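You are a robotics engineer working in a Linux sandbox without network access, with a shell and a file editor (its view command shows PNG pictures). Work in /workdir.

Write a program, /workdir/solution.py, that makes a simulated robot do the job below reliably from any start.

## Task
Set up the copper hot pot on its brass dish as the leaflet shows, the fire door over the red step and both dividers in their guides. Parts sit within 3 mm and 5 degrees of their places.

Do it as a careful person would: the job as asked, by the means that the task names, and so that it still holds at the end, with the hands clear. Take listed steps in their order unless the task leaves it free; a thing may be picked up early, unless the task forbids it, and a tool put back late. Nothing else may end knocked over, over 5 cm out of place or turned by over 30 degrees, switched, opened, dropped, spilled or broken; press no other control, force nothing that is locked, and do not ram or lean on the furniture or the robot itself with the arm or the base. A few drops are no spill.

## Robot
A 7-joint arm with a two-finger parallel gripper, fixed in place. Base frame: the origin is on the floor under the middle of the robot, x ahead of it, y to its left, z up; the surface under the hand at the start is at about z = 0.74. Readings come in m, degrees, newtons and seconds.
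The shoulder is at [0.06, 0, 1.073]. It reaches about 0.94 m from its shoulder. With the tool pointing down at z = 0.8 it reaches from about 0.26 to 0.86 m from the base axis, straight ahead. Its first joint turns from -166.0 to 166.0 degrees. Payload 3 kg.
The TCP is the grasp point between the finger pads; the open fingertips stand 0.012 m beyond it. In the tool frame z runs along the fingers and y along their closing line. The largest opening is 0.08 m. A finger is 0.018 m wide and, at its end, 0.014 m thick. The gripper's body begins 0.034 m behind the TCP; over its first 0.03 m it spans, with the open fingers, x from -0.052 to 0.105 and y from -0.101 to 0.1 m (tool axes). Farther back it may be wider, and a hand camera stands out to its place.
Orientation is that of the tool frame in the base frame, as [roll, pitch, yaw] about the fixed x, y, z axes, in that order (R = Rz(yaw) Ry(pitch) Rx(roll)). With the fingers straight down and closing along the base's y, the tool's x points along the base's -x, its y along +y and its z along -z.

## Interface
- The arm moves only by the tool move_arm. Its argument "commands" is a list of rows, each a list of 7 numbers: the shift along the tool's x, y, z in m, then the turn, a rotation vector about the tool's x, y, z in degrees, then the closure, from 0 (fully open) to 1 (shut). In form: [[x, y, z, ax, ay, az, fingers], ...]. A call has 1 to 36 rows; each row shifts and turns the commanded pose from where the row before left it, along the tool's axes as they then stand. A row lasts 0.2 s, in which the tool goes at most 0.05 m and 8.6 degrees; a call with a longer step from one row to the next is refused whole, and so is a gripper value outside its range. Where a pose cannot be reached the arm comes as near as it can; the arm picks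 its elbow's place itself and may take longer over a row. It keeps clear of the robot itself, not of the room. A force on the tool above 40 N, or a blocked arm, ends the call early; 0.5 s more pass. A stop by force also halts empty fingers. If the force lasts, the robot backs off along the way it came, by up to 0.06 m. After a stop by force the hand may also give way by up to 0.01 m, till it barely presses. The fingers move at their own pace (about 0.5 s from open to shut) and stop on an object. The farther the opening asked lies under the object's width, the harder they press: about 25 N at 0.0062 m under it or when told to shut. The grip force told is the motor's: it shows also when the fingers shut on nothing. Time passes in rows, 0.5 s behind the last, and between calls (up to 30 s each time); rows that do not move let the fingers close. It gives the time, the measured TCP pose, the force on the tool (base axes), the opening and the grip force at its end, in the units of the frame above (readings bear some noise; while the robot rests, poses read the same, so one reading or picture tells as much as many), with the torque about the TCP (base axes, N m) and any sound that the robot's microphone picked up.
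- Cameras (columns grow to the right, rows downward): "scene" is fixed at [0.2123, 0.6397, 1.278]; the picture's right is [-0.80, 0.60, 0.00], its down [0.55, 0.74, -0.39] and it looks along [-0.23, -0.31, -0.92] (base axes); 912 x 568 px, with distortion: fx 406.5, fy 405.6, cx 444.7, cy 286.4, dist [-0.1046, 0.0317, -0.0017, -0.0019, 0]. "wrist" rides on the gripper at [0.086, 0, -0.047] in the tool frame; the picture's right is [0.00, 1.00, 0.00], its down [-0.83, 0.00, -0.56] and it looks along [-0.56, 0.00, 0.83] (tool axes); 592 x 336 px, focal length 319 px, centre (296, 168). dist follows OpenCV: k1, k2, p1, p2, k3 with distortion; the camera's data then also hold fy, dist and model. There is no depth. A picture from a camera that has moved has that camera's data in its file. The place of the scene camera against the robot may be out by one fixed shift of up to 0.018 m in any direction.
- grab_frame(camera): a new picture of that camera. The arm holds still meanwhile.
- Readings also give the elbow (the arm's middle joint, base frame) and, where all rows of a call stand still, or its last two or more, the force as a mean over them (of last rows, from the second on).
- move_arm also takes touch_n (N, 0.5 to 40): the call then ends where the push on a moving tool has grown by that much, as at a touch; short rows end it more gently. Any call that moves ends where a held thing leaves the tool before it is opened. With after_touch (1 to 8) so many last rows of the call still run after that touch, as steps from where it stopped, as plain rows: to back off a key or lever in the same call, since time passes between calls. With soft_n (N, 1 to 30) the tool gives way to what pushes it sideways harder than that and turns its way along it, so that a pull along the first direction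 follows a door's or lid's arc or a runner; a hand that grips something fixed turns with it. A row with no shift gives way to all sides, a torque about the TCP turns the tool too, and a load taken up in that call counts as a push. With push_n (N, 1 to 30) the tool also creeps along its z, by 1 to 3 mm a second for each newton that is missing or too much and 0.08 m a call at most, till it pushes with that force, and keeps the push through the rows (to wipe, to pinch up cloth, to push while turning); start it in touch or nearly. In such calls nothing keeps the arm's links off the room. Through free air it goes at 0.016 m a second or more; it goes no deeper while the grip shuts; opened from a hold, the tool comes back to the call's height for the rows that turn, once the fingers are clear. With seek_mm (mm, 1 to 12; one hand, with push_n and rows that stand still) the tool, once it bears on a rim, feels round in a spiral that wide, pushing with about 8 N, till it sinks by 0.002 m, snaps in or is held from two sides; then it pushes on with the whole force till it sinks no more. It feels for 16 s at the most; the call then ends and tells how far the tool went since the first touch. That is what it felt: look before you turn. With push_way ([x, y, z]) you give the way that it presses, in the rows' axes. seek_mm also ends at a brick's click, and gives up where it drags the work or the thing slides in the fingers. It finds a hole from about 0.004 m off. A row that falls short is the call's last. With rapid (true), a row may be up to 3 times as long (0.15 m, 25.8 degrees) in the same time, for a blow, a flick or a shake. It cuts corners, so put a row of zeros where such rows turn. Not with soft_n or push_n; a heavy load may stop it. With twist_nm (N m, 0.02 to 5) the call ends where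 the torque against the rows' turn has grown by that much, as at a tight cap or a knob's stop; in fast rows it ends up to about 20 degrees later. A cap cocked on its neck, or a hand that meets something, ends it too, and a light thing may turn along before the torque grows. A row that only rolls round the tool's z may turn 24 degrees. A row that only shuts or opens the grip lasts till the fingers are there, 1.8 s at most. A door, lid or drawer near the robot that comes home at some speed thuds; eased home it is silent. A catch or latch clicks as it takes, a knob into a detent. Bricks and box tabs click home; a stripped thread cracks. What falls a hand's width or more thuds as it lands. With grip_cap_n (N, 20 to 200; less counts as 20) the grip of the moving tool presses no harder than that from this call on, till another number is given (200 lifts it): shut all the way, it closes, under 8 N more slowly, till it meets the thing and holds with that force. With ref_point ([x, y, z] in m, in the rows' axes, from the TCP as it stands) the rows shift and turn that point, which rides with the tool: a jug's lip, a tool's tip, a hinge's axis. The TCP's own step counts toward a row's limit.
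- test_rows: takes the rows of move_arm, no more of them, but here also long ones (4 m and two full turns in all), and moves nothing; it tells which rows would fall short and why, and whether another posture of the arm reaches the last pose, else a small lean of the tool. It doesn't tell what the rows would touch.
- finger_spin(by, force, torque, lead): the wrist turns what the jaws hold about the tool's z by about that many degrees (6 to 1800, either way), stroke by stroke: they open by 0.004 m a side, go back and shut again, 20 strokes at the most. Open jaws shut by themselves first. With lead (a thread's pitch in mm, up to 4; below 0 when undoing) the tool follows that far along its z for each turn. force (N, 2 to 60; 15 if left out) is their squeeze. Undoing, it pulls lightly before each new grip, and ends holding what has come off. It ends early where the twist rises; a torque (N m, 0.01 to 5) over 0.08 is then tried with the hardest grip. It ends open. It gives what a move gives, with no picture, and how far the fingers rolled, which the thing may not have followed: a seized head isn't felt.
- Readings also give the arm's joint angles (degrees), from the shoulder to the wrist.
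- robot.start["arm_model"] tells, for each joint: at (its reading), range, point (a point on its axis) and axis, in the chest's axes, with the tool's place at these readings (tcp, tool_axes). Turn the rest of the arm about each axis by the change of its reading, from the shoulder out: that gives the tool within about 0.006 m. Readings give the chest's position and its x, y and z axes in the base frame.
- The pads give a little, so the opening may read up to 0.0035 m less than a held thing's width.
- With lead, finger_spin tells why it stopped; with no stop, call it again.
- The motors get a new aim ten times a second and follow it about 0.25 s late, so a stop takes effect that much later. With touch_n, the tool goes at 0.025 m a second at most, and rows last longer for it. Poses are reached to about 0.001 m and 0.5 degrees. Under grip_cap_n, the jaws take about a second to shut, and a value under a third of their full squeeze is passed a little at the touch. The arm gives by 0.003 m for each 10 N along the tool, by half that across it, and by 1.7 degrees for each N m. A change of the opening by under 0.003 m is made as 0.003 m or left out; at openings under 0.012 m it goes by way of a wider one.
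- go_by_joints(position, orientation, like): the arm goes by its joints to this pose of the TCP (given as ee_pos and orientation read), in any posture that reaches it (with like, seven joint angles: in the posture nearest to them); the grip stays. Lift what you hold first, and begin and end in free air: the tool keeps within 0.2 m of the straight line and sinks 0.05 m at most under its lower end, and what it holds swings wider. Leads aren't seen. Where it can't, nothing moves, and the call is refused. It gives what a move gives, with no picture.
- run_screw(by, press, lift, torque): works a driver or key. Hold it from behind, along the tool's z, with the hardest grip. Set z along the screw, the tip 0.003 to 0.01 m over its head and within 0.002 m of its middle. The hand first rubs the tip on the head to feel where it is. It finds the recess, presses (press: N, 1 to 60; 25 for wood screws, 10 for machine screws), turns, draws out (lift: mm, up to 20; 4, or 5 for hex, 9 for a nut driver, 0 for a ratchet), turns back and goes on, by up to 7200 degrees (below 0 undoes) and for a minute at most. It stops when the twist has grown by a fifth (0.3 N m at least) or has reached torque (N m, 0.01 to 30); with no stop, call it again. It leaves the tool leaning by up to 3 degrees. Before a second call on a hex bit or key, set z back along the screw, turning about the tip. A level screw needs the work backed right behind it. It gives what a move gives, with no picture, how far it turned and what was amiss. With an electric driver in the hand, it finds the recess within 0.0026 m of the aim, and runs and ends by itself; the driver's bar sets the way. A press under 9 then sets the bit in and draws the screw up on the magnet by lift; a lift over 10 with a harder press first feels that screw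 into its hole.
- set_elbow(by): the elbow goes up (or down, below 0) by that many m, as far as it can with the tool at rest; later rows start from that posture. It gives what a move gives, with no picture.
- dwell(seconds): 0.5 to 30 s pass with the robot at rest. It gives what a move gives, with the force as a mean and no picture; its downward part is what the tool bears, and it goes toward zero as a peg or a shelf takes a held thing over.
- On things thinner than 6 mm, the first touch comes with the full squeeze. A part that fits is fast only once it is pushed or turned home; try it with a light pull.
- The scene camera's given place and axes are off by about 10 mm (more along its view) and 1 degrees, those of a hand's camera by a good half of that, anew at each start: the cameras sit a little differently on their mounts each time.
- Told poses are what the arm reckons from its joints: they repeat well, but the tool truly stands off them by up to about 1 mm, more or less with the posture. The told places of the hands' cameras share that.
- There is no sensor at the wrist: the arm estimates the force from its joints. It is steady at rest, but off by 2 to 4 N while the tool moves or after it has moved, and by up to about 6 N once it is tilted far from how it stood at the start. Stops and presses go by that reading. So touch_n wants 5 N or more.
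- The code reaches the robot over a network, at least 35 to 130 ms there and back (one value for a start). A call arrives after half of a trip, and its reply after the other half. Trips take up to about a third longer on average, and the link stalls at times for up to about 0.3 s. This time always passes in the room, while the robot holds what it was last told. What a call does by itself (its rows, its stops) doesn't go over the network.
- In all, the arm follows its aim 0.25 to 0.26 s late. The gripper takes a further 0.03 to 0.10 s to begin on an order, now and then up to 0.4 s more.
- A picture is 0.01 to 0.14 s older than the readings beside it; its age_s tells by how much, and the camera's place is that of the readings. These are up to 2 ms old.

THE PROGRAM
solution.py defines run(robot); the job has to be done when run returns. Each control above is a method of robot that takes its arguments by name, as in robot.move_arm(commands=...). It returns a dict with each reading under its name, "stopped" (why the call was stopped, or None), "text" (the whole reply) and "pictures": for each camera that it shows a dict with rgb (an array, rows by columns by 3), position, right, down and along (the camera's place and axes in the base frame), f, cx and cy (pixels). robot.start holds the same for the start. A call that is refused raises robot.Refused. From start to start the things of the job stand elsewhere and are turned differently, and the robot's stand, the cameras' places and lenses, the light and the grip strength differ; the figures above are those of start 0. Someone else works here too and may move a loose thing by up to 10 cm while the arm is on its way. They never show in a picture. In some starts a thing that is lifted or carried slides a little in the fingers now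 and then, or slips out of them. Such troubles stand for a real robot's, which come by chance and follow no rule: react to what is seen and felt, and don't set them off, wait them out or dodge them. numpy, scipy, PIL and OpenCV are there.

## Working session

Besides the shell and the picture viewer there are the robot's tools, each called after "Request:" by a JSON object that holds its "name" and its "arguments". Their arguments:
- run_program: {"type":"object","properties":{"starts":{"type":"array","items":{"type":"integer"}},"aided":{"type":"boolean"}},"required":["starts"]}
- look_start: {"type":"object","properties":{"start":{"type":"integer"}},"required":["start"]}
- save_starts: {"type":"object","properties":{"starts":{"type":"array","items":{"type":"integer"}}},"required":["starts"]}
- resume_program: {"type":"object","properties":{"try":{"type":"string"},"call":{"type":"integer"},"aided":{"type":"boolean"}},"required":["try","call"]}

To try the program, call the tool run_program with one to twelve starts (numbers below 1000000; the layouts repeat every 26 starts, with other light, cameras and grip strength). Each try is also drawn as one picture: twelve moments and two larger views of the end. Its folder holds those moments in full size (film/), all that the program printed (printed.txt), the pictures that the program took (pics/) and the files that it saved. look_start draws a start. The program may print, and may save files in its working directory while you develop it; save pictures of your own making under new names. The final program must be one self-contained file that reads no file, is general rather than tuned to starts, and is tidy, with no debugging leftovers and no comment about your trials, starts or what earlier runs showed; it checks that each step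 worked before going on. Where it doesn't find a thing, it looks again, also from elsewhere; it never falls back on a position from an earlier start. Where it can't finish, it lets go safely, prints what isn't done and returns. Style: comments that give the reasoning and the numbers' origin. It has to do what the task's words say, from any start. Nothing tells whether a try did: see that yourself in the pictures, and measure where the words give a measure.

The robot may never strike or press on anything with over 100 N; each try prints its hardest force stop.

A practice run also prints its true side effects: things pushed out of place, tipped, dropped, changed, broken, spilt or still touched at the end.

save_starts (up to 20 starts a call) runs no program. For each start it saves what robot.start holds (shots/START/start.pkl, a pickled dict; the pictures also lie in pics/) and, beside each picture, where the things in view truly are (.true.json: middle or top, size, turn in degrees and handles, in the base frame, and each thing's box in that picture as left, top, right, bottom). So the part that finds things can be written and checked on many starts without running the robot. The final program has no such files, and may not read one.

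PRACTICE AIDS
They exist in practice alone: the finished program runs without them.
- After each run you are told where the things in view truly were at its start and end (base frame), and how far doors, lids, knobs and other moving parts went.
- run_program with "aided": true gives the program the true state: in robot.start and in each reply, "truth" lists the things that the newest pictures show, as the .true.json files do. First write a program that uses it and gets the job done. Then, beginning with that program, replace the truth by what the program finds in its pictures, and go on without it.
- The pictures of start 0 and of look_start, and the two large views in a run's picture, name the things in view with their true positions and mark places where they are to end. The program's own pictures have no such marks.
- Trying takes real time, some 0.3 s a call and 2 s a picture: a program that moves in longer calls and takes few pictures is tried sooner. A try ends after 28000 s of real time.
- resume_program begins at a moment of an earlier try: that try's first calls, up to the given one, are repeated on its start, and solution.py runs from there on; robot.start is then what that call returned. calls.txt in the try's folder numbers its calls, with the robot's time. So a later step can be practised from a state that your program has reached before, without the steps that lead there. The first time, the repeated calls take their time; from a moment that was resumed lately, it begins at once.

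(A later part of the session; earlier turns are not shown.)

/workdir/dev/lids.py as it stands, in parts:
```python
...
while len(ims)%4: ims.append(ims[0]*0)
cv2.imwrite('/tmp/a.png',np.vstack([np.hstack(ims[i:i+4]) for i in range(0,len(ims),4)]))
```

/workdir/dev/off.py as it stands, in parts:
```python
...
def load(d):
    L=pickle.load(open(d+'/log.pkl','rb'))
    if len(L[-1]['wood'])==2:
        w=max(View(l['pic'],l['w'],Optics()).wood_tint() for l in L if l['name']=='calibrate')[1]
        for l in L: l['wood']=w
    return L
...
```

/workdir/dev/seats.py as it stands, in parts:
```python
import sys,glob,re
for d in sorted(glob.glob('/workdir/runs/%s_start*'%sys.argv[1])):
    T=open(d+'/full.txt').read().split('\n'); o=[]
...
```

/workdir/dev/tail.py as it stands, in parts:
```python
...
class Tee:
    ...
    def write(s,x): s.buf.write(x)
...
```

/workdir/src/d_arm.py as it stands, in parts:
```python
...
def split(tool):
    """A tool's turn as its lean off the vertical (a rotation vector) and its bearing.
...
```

Request:
{"name": "run_program", "arguments": {"starts": [1032,1033,1034,1035]}}

```text
start 1032: the program ran to its end; ended at 587 s after 243 calls; force stops 0; side effects: none; picture: runs/037_start1032/film.png
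truly, at the start (base frame, m): fuel holder middle [0.06, 0.627, 0.763], turned -62.0 degrees; fuel block middle [0.051, 0.541, 0.76], turned 176.0 degrees; burner ring middle [0.173, 0.56, 0.765], turned -153.0 degrees; fire stand middle [-0.096, 0.617, 0.783], turned 0.0 degrees; copper pot middle [-0.02, 0.791, 0.803], turned 0.0 degrees; broth divider middle [0.442, 0.61, 0.774], turned 0.0 degrees; broth divider middle [0.522, 0.61, 0.774], turned 0.0 degrees; ring lid middle [0.474, 0.771, 0.77], turned 73.0 degrees; flue pipe middle [0.389, 0.609, 0.783], turned -138.0 degrees; damper cap middle [0.284, 0.629, 0.766], turned 97.0 degrees
truly, at the end (base frame, m): copper pot middle [0.213, 0.77, 0.862], turned -1.0 degrees; ring lid middle [0.213, 0.771, 0.887], turned 85.0 degrees; flue pipe middle [0.212, 0.77, 0.934], turned -107.0 degrees; damper cap middle [0.212, 0.771, 0.973], turned 98.0 degrees; brass dish middle [0.212, 0.77, 0.76], turned 0.0 degrees; bamboo board middle [0.212, 0.725, 0.752], turned 0.0 degrees; hot pot leaflet middle [0.024, 1.079, 0.873], turned 16.0 degrees
fuel holder: it slipped out of the fingers
The hot pot is set up.

start 1033: the program ran to its end; ended at 540 s after 219 calls; force stops 0; side effects: none; picture: runs/037_start1033/film.png
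truly, at the start (base frame, m): fuel holder middle [0.104, 0.663, 0.763], turned -50.0 degrees; fuel block middle [0.246, 0.544, 0.766], turned 137.0 degrees; burner ring middle [0.301, 0.511, 0.765], turned -127.0 degrees; fire stand middle [-0.004, 0.756, 0.778], turned -150.0 degrees; copper pot middle [0.262, 0.786, 0.803], turned -45.0 degrees; broth divider middle [0.461, 0.331, 0.774], turned -45.0 degrees; broth divider middle [0.518, 0.274, 0.774], turned -45.0 degrees; ring lid middle [0.677, 0.448, 0.77], turned -44.0 degrees; flue pipe middle [0.489, 0.47, 0.783], turned -13.0 degrees; damper cap middle [0.265, 0.427, 0.759], turned -169.0 degrees
truly, at the end (base frame, m): fire stand middle [0.411, 0.608, 0.788], turned -45.0 degrees; copper pot middle [0.412, 0.607, 0.862], turned -45.0 degrees; ring lid middle [0.411, 0.607, 0.887], turned -28.0 degrees; flue pipe middle [0.411, 0.606, 0.934], turned -28.0 degrees; damper cap middle [0.411, 0.606, 0.973], turned -147.0 degrees; brass dish middle [0.412, 0.607, 0.76], turned -45.0 degrees; bamboo board middle [0.38, 0.575, 0.752], turned -45.0 degrees; hot pot leaflet middle [0.531, 0.948, 0.873], turned -26.0 degrees
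The hot pot is set up.

start 1034: the program ran to its end; ended at 671 s after 280 calls; force stops 0; side effects: none; picture: runs/037_start1034/film.png
truly, at the start (base frame, m): fuel holder middle [0.214, 0.532, 0.763], turned 50.0 degrees; fuel block middle [0.279, 0.506, 0.766], turned -45.0 degrees; burner ring middle [0.337, 0.448, 0.765], turned -45.0 degrees; fire stand middle [0.127, 0.634, 0.783], turned 175.0 degrees; copper pot middle [0.32, 0.726, 0.803], turned -52.0 degrees; broth divider middle [0.532, 0.26, 0.774], turned -45.0 degrees; broth divider middle [0.588, 0.204, 0.774], turned -45.0 degrees; ring lid middle [0.712, 0.387, 0.77], turned -9.0 degrees; flue pipe middle [0.464, 0.356, 0.783], turned -125.0 degrees; damper cap middle [0.383, 0.346, 0.766], turned -136.0 degrees; bamboo board middle [0.45, 0.504, 0.752], turned -45.0 degrees; brass dish middle [0.482, 0.536, 0.76], turned -45.0 degrees
truly, at the end (base frame, m): copper pot middle [0.483, 0.538, 0.862], turned -46.0 degrees; ring lid middle [0.482, 0.537, 0.887], turned 4.0 degrees; flue pipe middle [0.482, 0.538, 0.934], turned -177.0 degrees; damper cap middle [0.481, 0.537, 0.973], turned -138.0 degrees; brass dish middle [0.482, 0.536, 0.76], turned -45.0 degrees; bamboo board middle [0.45, 0.504, 0.752], turned -45.0 degrees; hot pot leaflet middle [0.548, 0.876, 0.873], turned -50.0 degrees
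ring lid: it is no longer where it was
flue pipe: it slipped out of the fingers
The hot pot is set up.

start 1035: the program ran to its end; ended at 526 s after 216 calls; force stops 0; side effects: none; picture: runs/037_start1035/film.png
truly, at the start (base frame, m): fuel holder middle [0.124, 0.511, 0.763], turned 170.0 degrees; fuel block middle [0.131, 0.415, 0.754], turned -39.0 degrees; burner ring middle [0.216, 0.451, 0.765], turned -17.0 degrees; fire stand middle [-0.021, 0.647, 0.783], turned -59.0 degrees; copper pot middle [0.17, 0.723, 0.803], turned 141.0 degrees; broth divider middle [0.39, 0.26, 0.774], turned -45.0 degrees; broth divider middle [0.447, 0.204, 0.774], turned -45.0 degrees; ring lid middle [0.528, 0.425, 0.77], turned 55.0 degrees; flue pipe middle [0.283, 0.399, 0.783], turned 68.0 degrees; damper cap middle [0.374, 0.174, 0.759], turned -36.0 degrees; bamboo board middle [0.309, 0.504, 0.752], turned -45.0 degrees; brass dish middle [0.341, 0.536, 0.76], turned -45.0 degrees
truly, at the end (base frame, m): copper pot middle [0.34, 0.536, 0.862], turned 133.0 degrees; ring lid middle [0.34, 0.536, 0.887], turned 100.0 degrees; flue pipe middle [0.34, 0.536, 0.934], turned 67.0 degrees; damper cap middle [0.34, 0.536, 0.973], turned 23.0 degrees; bamboo board middle [0.309, 0.504, 0.752], turned -45.0 degrees; hot pot leaflet middle [0.449, 0.888, 0.873], turned -40.0 degrees
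The hot pot is set up.
```

```bash
cd /workdir; ls runs/037_start1032 runs/037_start1032/pics | head -20; cat runs/037_start1032/pics/$(ls runs/037_start1032/pics | grep json | sed -n 5p); cat runs/037_start1032/printed.txt
```

```text
runs/037_start1032:
calls.txt
film
film.png
pics
printed.txt
solution.py

runs/037_start1032/pics:
000_scene.json
000_scene.png
000_wrist.json
000_wrist.png
002_wrist.json
002_wrist.png
005_wrist.json
005_wrist.png
007_wrist.json
007_wrist.png
010_wrist.json
{"position": [0.193, 0.5749, 0.9445], "right": [-0.9977, 0.0687, 0.0001], "down": [0.046, 0.6666, 0.744], "along": [0.051, 0.7422, -0.6682], "f": 319.0, "cx": 296.0, "cy": 168.0, "age_s": 0.086}fuel holder: it slipped out of the fingers
The hot pot is set up.
```

```bash
cd /workdir && cat > dev/inner.py <<'E'
# inner.py run: for each start, the last close pictures of block, burner, stand and dividers on the dish -> /tmp/a.png
import sys,glob,json,cv2,numpy as np
rows=[]
for d in sorted(glob.glob('/workdir/runs/%s_start*'%sys.argv[1])):
    if len(sys.argv)>2 and d[-4:] not in sys.argv[2:]: continue
    F=sorted(glob.glob(d+'/pics/*_wrist.json'),key=lambda f:int(f.split('/')[-1].split('_')[0])); J=[json.load(open(f)) for f in F]
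    P=np.array([j['position'] for j in J]); A=np.array([j['along'] for j in J])
    def meet(ids):
        M=[np.eye(3)-np.outer(A[i],A[i]) for i in ids]
        return np.linalg.lstsq(sum(M),sum(m@P[i] for m,i in zip(M,ids)),rcond=None)[0]
    dish=meet(range(2,7)); T=[meet([i,i+1]) for i in range(len(F)-1)]
    ok=lambda i: np.linalg.norm(np.cross(T[i]-P[i],A[i]))<.002 and A[i]@A[i+1]<.95
    rad=lambda i: np.linalg.norm((T[i]-dish)[:2])
    def last(z,lo,hi,dist):
        c=[i for i in range(8,len(T)) if ok(i) and abs(T[i][2]-z)<.006 and lo<=rad(i)<hi and abs(np.linalg.norm(T[i]-P[i])-dist)<.012]
        return c[-1] if c else None
    s=last(.787,0,.025,.205); v=last(.844,.03,.08,.175)
    ims=[]
    for i in (s,s and s+1,v,v and v+1):
        im=cv2.imread(F[i][:-4]+'png') if i else np.zeros((336,592,3),np.uint8)
        im=cv2.resize(im,None,fx=.6,fy=.6,interpolation=cv2.INTER_AREA); cv2.putText(im,'%s:%s'%(d[-4:],i),(3,14),0,.5,(0,0,255)); ims.append(im)
    rows.append(np.hstack(ims))
cv2.imwrite('/tmp/a.png',np.vstack(rows))
E
python3 dev/inner.py 037
```

```text
(no output)
```

View /tmp/a.png

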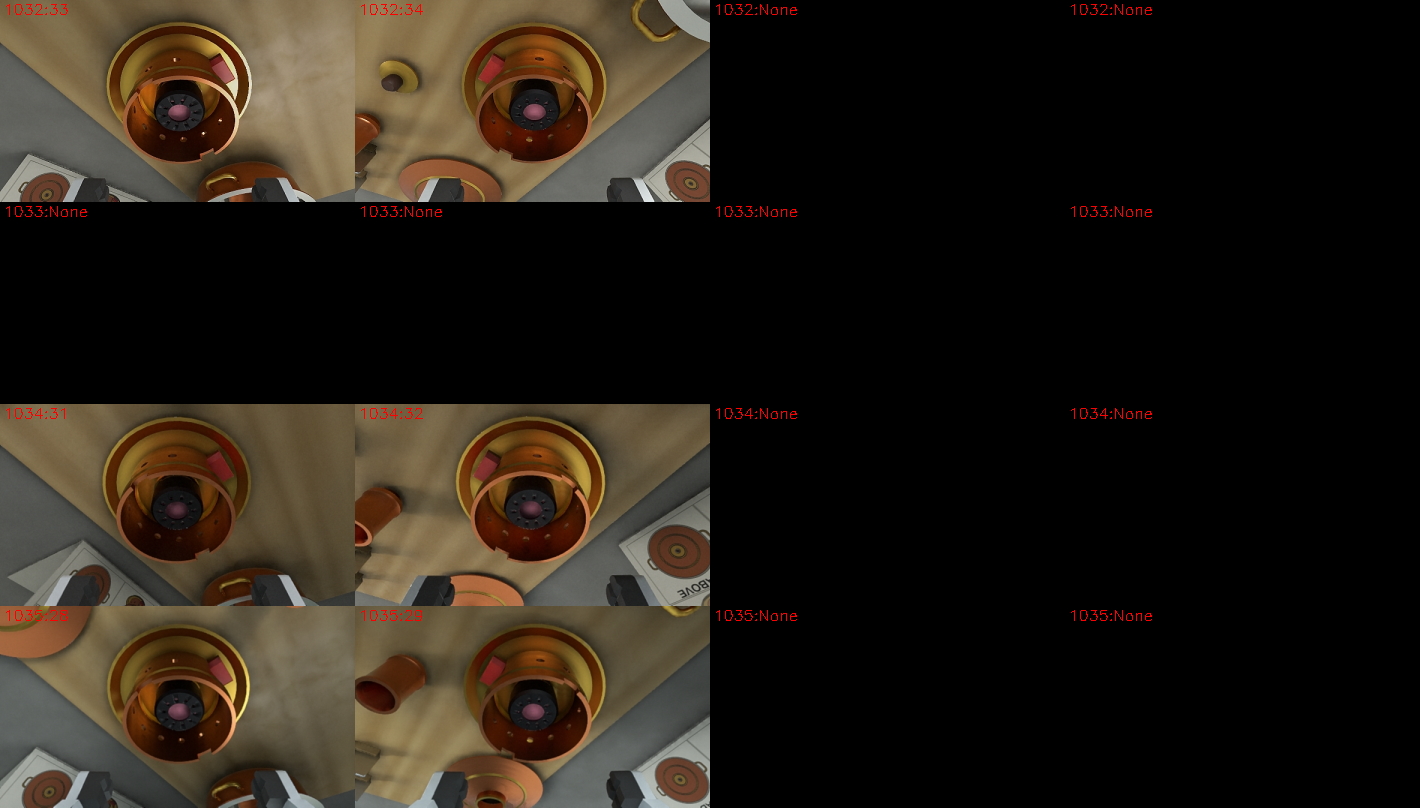

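```bash
cd /workdir && python3 - <<'E'
s=open('dev/inner.py').read()
s=s.replace("<.002 and","<.005 and").replace("abs(T[i][2]-z)<.006","abs(T[i][2]-z)<dz").replace("def last(z,lo,hi,dist)","def last(z,dz,lo,hi,dist)").replace("-dist)<.012]","-dist)<dd]").replace("lo,hi,dist)","lo,hi,dist,dd)")
s=s.replace("s=last(.787,0,.025,.205); v=last(.844,.03,.08,.175)","s=last(.787,.012,0,.025,.205,.02); v=last(.844,.012,.03,.08,.2,.06)")
open('dev/inner.py','w').write(s)
E
python3 dev/inner.py 037
```

```text
(no output)
```

View /tmp/a.png

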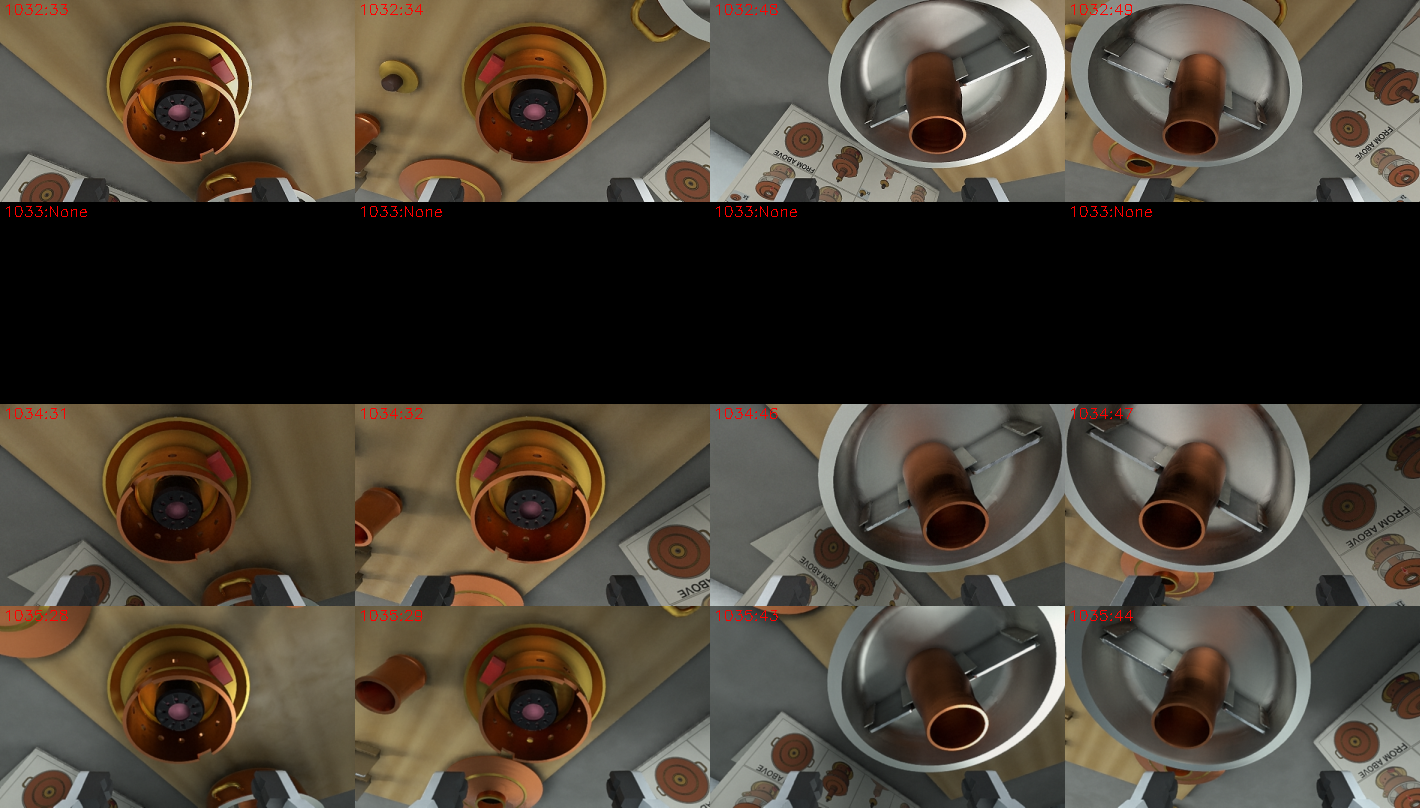

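```bash
cd /workdir && python3 - <<'E'
s=open('dev/inner.py').read()
s=s.replace("dish=meet(range(2,7));","dish=min((meet(range(k,k+5)) for k in range(2,7)),key=lambda p:sorted(np.linalg.norm(np.cross(p-P[i],A[i])) for i in range(2,11))[4]);")
open('dev/inner.py','w').write(s)
E
python3 dev/inner.py 037 1033; cmp solution.py runs/037_start1033/solution.py && echo same
```

```text
same
```

View /tmp/a.png

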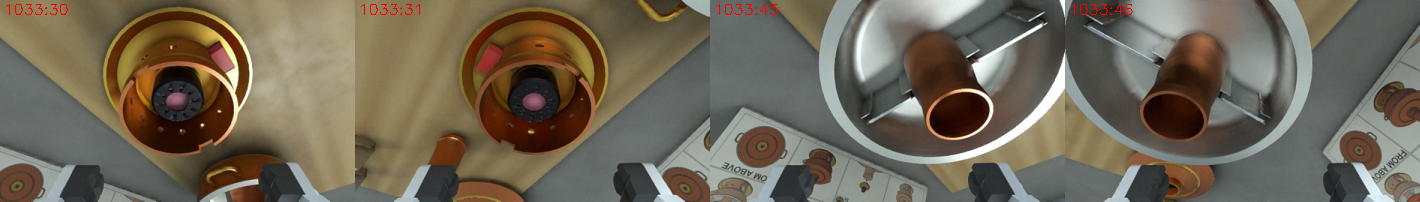

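Request:
{"name": "run_program", "arguments": {"starts": [1036,1037,1038,1039,1040,1041,1042,1043]}}

```text
start 1036: the program ran to its end; ended at 849 s after 322 calls; force stops 0; side effects: none; picture: runs/038_start1036/film.png
truly, at the start (base frame, m): fuel holder middle [0.375, 0.301, 0.763], turned -73.0 degrees; fuel block middle [0.289, 0.315, 0.754], turned 114.0 degrees; burner ring middle [0.479, 0.235, 0.765], turned -45.0 degrees; fire stand middle [0.234, 0.474, 0.78], turned 149.0 degrees; copper pot middle [0.448, 0.526, 0.803], turned -41.0 degrees; broth divider middle [0.673, 0.048, 0.774], turned -45.0 degrees; broth divider middle [0.73, -0.008, 0.774], turned -45.0 degrees; ring lid middle [0.832, 0.148, 0.77], turned -150.0 degrees; flue pipe middle [0.586, 0.069, 0.783], turned -56.0 degrees; damper cap middle [0.585, 0.166, 0.766], turned 116.0 degrees; bamboo board middle [0.592, 0.292, 0.752], turned -45.0 degrees; brass dish middle [0.624, 0.324, 0.76], turned -45.0 degrees
truly, at the end (base frame, m): fire stand middle [0.624, 0.324, 0.788], turned -45.0 degrees; copper pot middle [0.624, 0.325, 0.862], turned -46.0 degrees; ring lid middle [0.623, 0.324, 0.887], turned -134.0 degrees; flue pipe middle [0.624, 0.325, 0.934], turned -26.0 degrees; damper cap middle [0.624, 0.324, 0.973], turned 116.0 degrees; brass dish middle [0.624, 0.324, 0.76], turned -45.0 degrees; bamboo board middle [0.592, 0.292, 0.752], turned -45.0 degrees; hot pot leaflet middle [0.693, 0.628, 0.873], turned -43.0 degrees
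copper pot: it is no longer where it was
broth divider: it slipped out of the fingers
broth divider: it slipped out of the fingers
The hot pot is set up.

start 1037: the program ran to its end; ended at 723 s after 296 calls; force stops 0; side effects: none; picture: runs/038_start1037/film.png
truly, at the start (base frame, m): fuel holder middle [0.112, 0.505, 0.763], turned 0.0 degrees; fuel block middle [0.19, 0.505, 0.766], turned 0.0 degrees; burner ring middle [0.29, 0.535, 0.765], turned 90.0 degrees; fire stand middle [-0.008, 0.488, 0.783], turned -57.0 degrees; copper pot middle [0.08, 0.691, 0.803], turned 0.0 degrees; broth divider middle [0.542, 0.51, 0.774], turned 0.0 degrees; broth divider middle [0.622, 0.51, 0.774], turned 0.0 degrees; ring lid middle [0.583, 0.65, 0.77], turned -87.0 degrees; flue pipe middle [0.428, 0.48, 0.783], turned -10.0 degrees; damper cap middle [0.257, 0.438, 0.757], turned -176.0 degrees
truly, at the end (base frame, m): copper pot middle [0.311, 0.671, 0.862], turned 0.0 degrees; ring lid middle [0.312, 0.671, 0.887], turned -81.0 degrees; flue pipe middle [0.312, 0.671, 0.934], turned 6.0 degrees; damper cap middle [0.312, 0.671, 0.973], turned -163.0 degrees; brass dish middle [0.312, 0.67, 0.76], turned 0.0 degrees; bamboo board middle [0.312, 0.625, 0.752], turned 0.0 degrees; hot pot leaflet middle [0.089, 0.966, 0.873], turned -12.0 degrees
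burner ring: it slipped out of the fingers
ring lid: it slipped out of the fingers
The hot pot is set up.

start 1038: the program ran to its end; ended at 1133 s after 338 calls; force stops 0; side effects: hp damper on the floor; picture: runs/038_start1038/film.png
truly, at the start (base frame, m): fuel holder middle [0.366, 0.349, 0.763], turned -45.0 degrees; fuel block middle [0.421, 0.293, 0.766], turned -45.0 degrees; burner ring middle [0.474, 0.253, 0.765], turned 38.0 degrees; fire stand middle [0.298, 0.433, 0.783], turned -45.0 degrees; copper pot middle [0.414, 0.572, 0.803], turned -51.0 degrees; broth divider middle [0.673, 0.048, 0.774], turned -45.0 degrees; broth divider middle [0.73, -0.008, 0.774], turned -45.0 degrees; ring lid middle [0.902, 0.157, 0.769], turned -45.0 degrees; flue pipe middle [0.686, 0.181, 0.783], turned 3.0 degrees; damper cap middle [0.537, 0.186, 0.766], turned -86.0 degrees
truly, at the end (base frame, m): fire stand middle [0.624, 0.324, 0.788], turned -44.0 degrees; copper pot middle [0.624, 0.324, 0.862], turned -43.0 degrees; ring lid middle [0.625, 0.324, 0.887], turned -3.0 degrees; flue pipe middle [0.624, 0.323, 0.934], turned -73.0 degrees; yellow t-shirt middle [1.08, 0.074, 0.752], its own corners (two of the hem, then the upper outer ends) [[0.942, 0.036, 0.742], [0.948, 0.047, 0.752], [1.071, 0.05, 0.756], [1.085, 0.042, 0.745]], the middle of its top edge [1.062, -0.046, 0.749], 25% lying open
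damper cap: it slipped out of the fingers
damper cap: its pictures do not agree
damper cap: its pictures do not agree
Not done. Not in place: damper cap

start 1039: the program ran to its end; ended at 629 s after 253 calls; force stops 0; side effects: none; picture: runs/038_start1039/film.png
truly, at the start (base frame, m): fuel holder middle [0.083, 0.561, 0.763], turned -45.0 degrees; fuel block middle [0.138, 0.506, 0.766], turned -45.0 degrees; burner ring middle [0.196, 0.448, 0.765], turned -45.0 degrees; fire stand middle [-0.008, 0.638, 0.783], turned -138.0 degrees; copper pot middle [0.131, 0.757, 0.803], turned 130.0 degrees; broth divider middle [0.39, 0.26, 0.774], turned -45.0 degrees; broth divider middle [0.447, 0.204, 0.774], turned -45.0 degrees; ring lid middle [0.527, 0.358, 0.77], turned -30.0 degrees; flue pipe middle [0.359, 0.309, 0.783], turned -114.0 degrees; damper cap middle [0.423, 0.126, 0.759], turned 55.0 degrees; bamboo board middle [0.309, 0.504, 0.752], turned -45.0 degrees; brass dish middle [0.341, 0.536, 0.76], turned -45.0 degrees; yellow t-shirt middle [0.797, 0.286, 0.752], its own corners (two of the hem, then the upper outer ends) [[0.659, 0.248, 0.742], [0.666, 0.259, 0.752], [0.788, 0.262, 0.756], [0.802, 0.254, 0.745]], the middle of its top edge [0.779, 0.166, 0.749], 25% lying open
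truly, at the end (base frame, m): copper pot middle [0.343, 0.537, 0.862], turned 135.0 degrees; ring lid middle [0.344, 0.538, 0.887], turned 2.0 degrees; flue pipe middle [0.343, 0.537, 0.934], turned -99.0 degrees; damper cap middle [0.342, 0.537, 0.973], turned 119.0 degrees; bamboo board middle [0.309, 0.504, 0.752], turned -45.0 degrees
fuel holder: it slipped out of the fingers
damper cap: it slipped out of the fingers
The hot pot is set up.

start 1040: the program ran to its end; ended at 564 s after 223 calls; force stops 0; side effects: none; picture: runs/038_start1040/film.png
truly, at the start (base frame, m): fuel holder middle [0.058, 0.593, 0.763], turned 41.0 degrees; fuel block middle [0.319, 0.485, 0.759], turned -55.0 degrees; burner ring middle [0.183, 0.566, 0.765], turned 167.0 degrees; fire stand middle [-0.133, 0.564, 0.783], turned -100.0 degrees; copper pot middle [-0.02, 0.741, 0.803], turned 0.0 degrees; broth divider middle [0.442, 0.56, 0.774], turned 0.0 degrees; broth divider middle [0.522, 0.56, 0.774], turned 0.0 degrees; ring lid middle [0.461, 0.761, 0.77], turned -119.0 degrees; flue pipe middle [0.352, 0.555, 0.783], turned 0.0 degrees; damper cap middle [0.275, 0.581, 0.766], turned -154.0 degrees; bamboo board middle [0.212, 0.675, 0.752], turned 0.0 degrees
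truly, at the end (base frame, m): copper pot middle [0.211, 0.72, 0.862], turned 2.0 degrees; ring lid middle [0.211, 0.72, 0.887], turned -102.0 degrees; flue pipe middle [0.211, 0.72, 0.934], turned 17.0 degrees; damper cap middle [0.212, 0.721, 0.973], turned -139.0 degrees; bamboo board middle [0.212, 0.675, 0.752], turned 0.0 degrees
copper pot: it is no longer where it was
The hot pot is set up.

start 1041: the program ran to its end; ended at 557 s after 230 calls; force stops 0; side effects: none; picture: runs/038_start1041/film.png
truly, at the start (base frame, m): fuel holder middle [0.224, 0.561, 0.763], turned -45.0 degrees; fuel block middle [0.305, 0.531, 0.766], turned -97.0 degrees; burner ring middle [0.338, 0.43, 0.765], turned -23.0 degrees; fire stand middle [0.098, 0.657, 0.78], turned -179.0 degrees; copper pot middle [0.333, 0.715, 0.803], turned -45.0 degrees; broth divider middle [0.532, 0.26, 0.774], turned -45.0 degrees; broth divider middle [0.588, 0.204, 0.774], turned -45.0 degrees; ring lid middle [0.699, 0.385, 0.77], turned 87.0 degrees; flue pipe middle [0.47, 0.288, 0.783], turned 132.0 degrees; damper cap middle [0.389, 0.361, 0.766], turned 138.0 degrees
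truly, at the end (base frame, m): fire stand middle [0.481, 0.536, 0.788], turned -45.0 degrees; copper pot middle [0.482, 0.536, 0.862], turned -45.0 degrees; ring lid middle [0.483, 0.537, 0.887], turned 102.0 degrees; flue pipe middle [0.483, 0.536, 0.934], turned 147.0 degrees; damper cap middle [0.483, 0.536, 0.973], turned 143.0 degrees; brass dish middle [0.482, 0.536, 0.76], turned -45.0 degrees; bamboo board middle [0.45, 0.504, 0.752], turned -45.0 degrees
fuel holder: it slipped out of the fingers
The hot pot is set up.

start 1042: the program ran to its end; ended at 719 s after 287 calls; force stops 0; side effects: none; picture: runs/038_start1042/film.png
truly, at the start (base frame, m): fuel holder middle [0.354, 0.484, 0.763], turned -17.0 degrees; fuel block middle [0.539, 0.155, 0.76], turned -26.0 degrees; burner ring middle [0.422, 0.31, 0.765], turned 30.0 degrees; fire stand middle [0.247, 0.544, 0.783], turned 121.0 degrees; copper pot middle [0.439, 0.609, 0.803], turned -45.0 degrees; broth divider middle [0.638, 0.154, 0.774], turned -45.0 degrees; broth divider middle [0.694, 0.098, 0.774], turned -45.0 degrees; ring lid middle [0.781, 0.308, 0.77], turned 120.0 degrees; flue pipe middle [0.634, 0.212, 0.783], turned -68.0 degrees; damper cap middle [0.518, 0.259, 0.766], turned -164.0 degrees; bamboo board middle [0.556, 0.398, 0.752], turned -45.0 degrees; brass dish middle [0.588, 0.43, 0.76], turned -45.0 degrees
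truly, at the end (base frame, m): fire stand middle [0.589, 0.429, 0.788], turned -46.0 degrees; copper pot middle [0.589, 0.429, 0.862], turned -44.0 degrees; ring lid middle [0.59, 0.43, 0.887], turned 151.0 degrees; flue pipe middle [0.589, 0.429, 0.934], turned -52.0 degrees; damper cap middle [0.59, 0.428, 0.973], turned -149.0 degrees; brass dish middle [0.589, 0.429, 0.76], turned -45.0 degrees; bamboo board middle [0.557, 0.398, 0.752], turned -45.0 degrees; hot pot leaflet middle [0.61, 0.787, 0.873], turned -52.0 degrees
fuel block: it slipped out of the fingers
burner ring: it slipped out of the fingers
The hot pot is set up.

start 1043: the program ran to its end; ended at 1790 s after 426 calls; force stops 0; side effects: none; picture: runs/038_start1043/film.png
truly, at the start (base frame, m): fuel holder middle [0.014, 0.48, 0.763], turned 17.0 degrees; fuel block middle [0.09, 0.467, 0.766], turned 12.0 degrees; burner ring middle [0.231, 0.47, 0.765], turned 25.0 degrees; fire stand middle [-0.099, 0.499, 0.781], turned 170.0 degrees; copper pot middle [0.03, 0.691, 0.803], turned 0.0 degrees; broth divider middle [0.492, 0.51, 0.774], turned 0.0 degrees; broth divider middle [0.572, 0.51, 0.774], turned 0.0 degrees; ring lid middle [0.496, 0.707, 0.77], turned -4.0 degrees; flue pipe middle [0.44, 0.51, 0.783], turned 146.0 degrees; damper cap middle [0.336, 0.538, 0.766], turned -76.0 degrees; bamboo board middle [0.262, 0.625, 0.752], turned 0.0 degrees; brass dish middle [0.262, 0.67, 0.76], turned 0.0 degrees
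truly, at the end (base frame, m): fuel block middle [0.263, 0.67, 0.775], turned 43.0 degrees; burner ring middle [0.263, 0.67, 0.784], turned 25.0 degrees; fire stand middle [0.263, 0.67, 0.788], turned 0.0 degrees; copper pot middle [0.263, 0.67, 0.862], turned 2.0 degrees; broth divider middle [0.479, 0.527, 0.763], turned 180.0 degrees; broth divider middle [0.265, 0.615, 0.845], turned 1.0 degrees; ring lid middle [0.496, 0.707, 0.77], turned -4.0 degrees; flue pipe middle [0.44, 0.51, 0.783], turned 146.0 degrees; damper cap middle [0.336, 0.538, 0.766], turned -76.0 degrees; bamboo board middle [0.262, 0.625, 0.752], turned 0.0 degrees; brass dish middle [0.262, 0.67, 0.76], turned 0.0 degrees
fire stand: it slipped out of the fingers
broth divider: it slipped out of the fingers
flue pipe: it has been moved
broth divider: things round it have changed
broth divider: the fingers did not close on it
broth divider: it slipped out of the fingers
flue pipe: it has been moved
broth divider: its pictures do not agree
broth divider: it is no longer where it was
broth divider: its pictures do not agree
broth divider: its pictures do not agree
Not done. Not in place: broth divider, ring lid, flue pipe, damper cap
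```

```bash
cd /workdir; python3 dev/inner.py 038; for s in 1038 1039 1043; do ls runs/038_start$s/pics | grep -c wrist.png; done; grep -v "move_arm$\|grab_frame$" runs/038_start1043/calls.txt | head -30
```

```text
116
74
173
```

View /tmp/a.png

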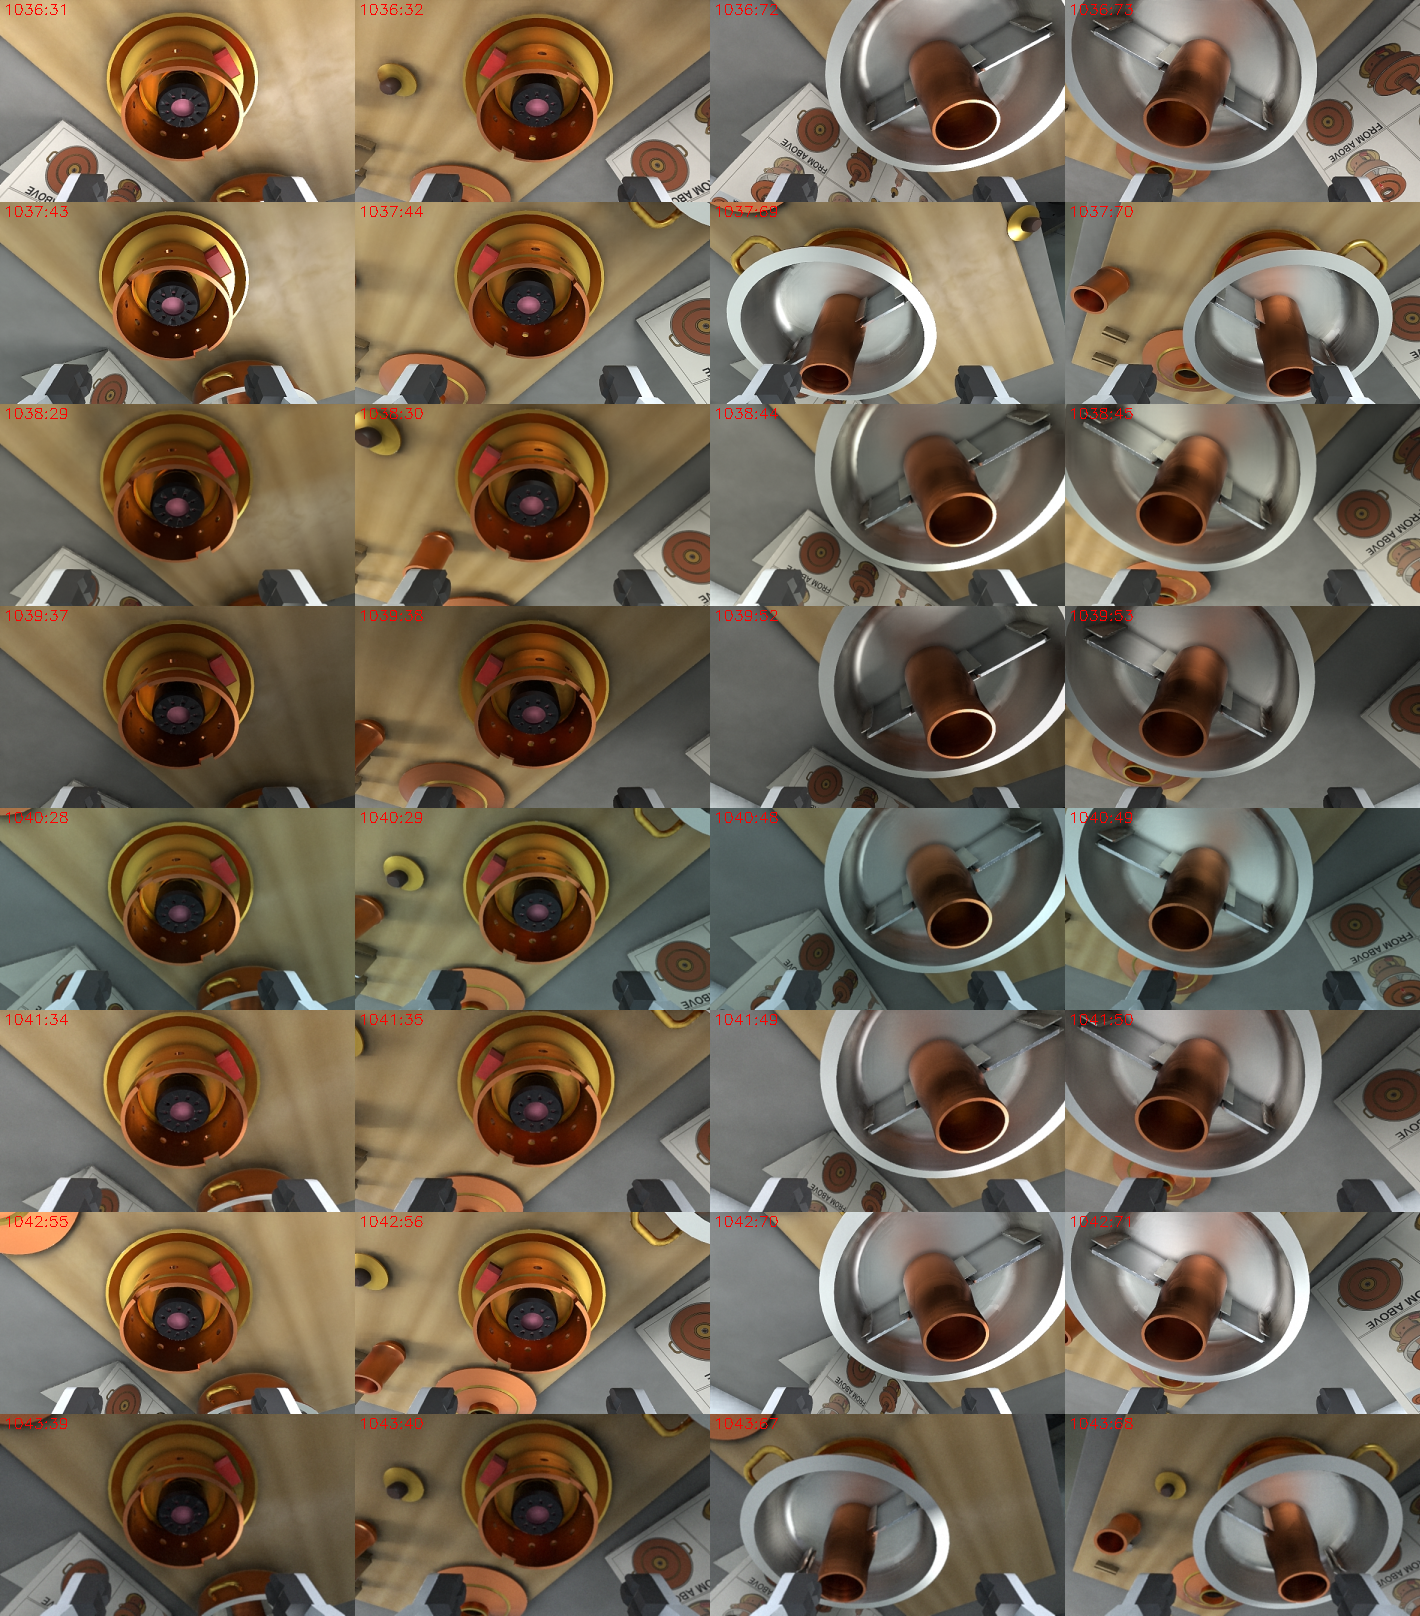

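View /workdir/runs/038_start1043/film.png

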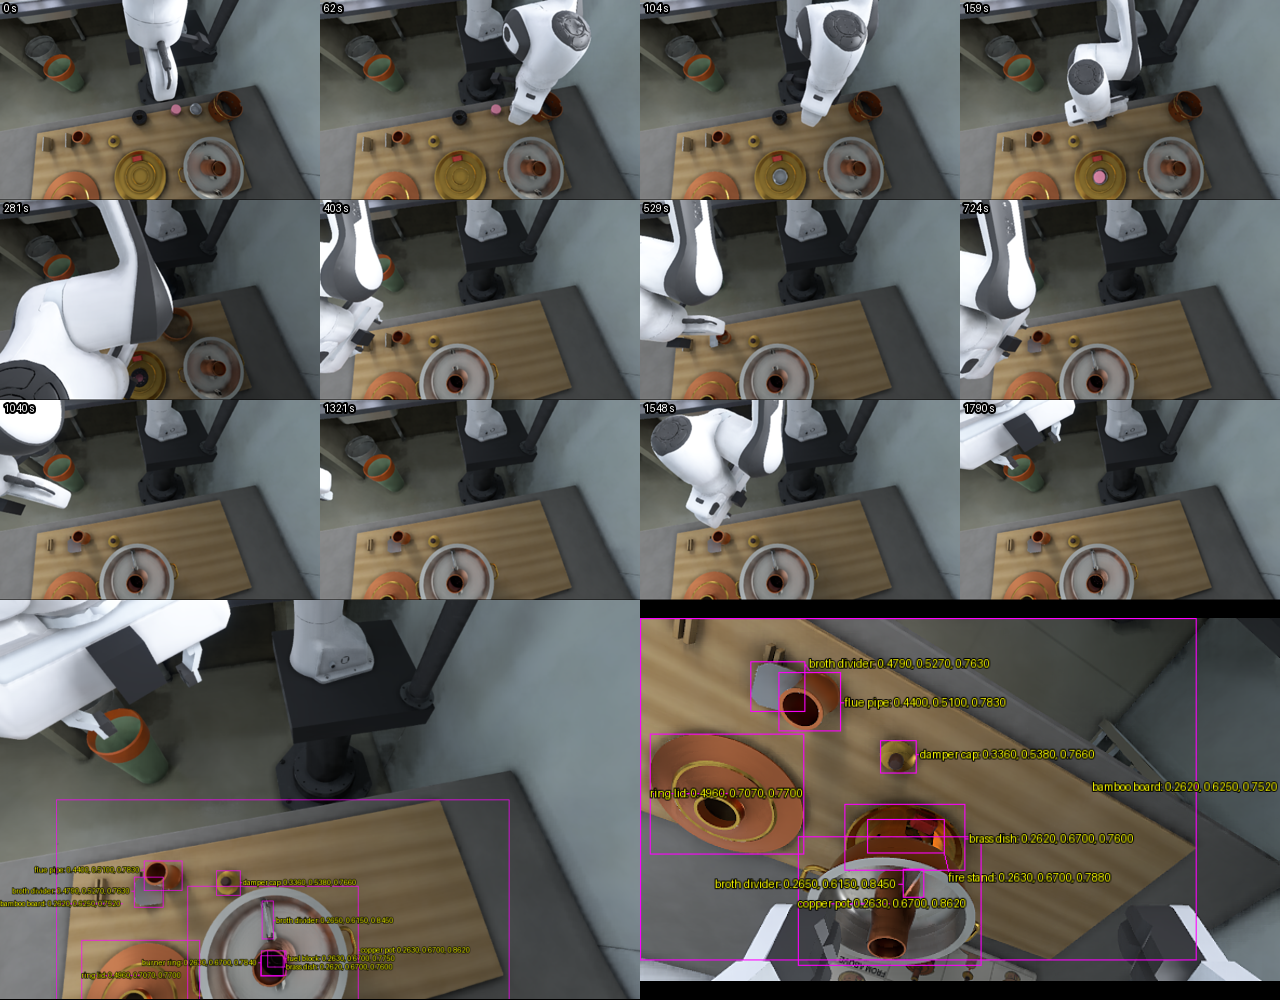

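```bash
cd /workdir && cat > dev/p.py <<'E'
# p.py run_dir cols scale ids...
import sys,glob,cv2,numpy as np
F=sorted(glob.glob('/workdir/runs/%s/pics/*_wrist.png'%sys.argv[1]),key=lambda f:int(f.split('/')[-1].split('_')[0]))
cols=int(sys.argv[2]); sc=float(sys.argv[3]); ims=[]
for a in sys.argv[4:]:
    for i in (range(*map(int,a.split('-'))) if '-' in a else [int(a)]):
        im=cv2.resize(cv2.imread(F[i]),None,fx=sc,fy=sc,interpolation=cv2.INTER_AREA if sc<1 else cv2.INTER_CUBIC); cv2.putText(im,'%d c%s'%(i,F[i].split('/')[-1][:3]),(3,12),0,.45,(0,0,255)); ims.append(im)
while len(ims)%cols: ims.append(ims[0]*0)
cv2.imwrite('/tmp/a.png',np.vstack([np.hstack(ims[i:i+cols]) for i in range(0,len(ims),cols)]))
E
python3 dev/p.py 038_start1043 7 0.36 52-115
```

```text
(no output)
```

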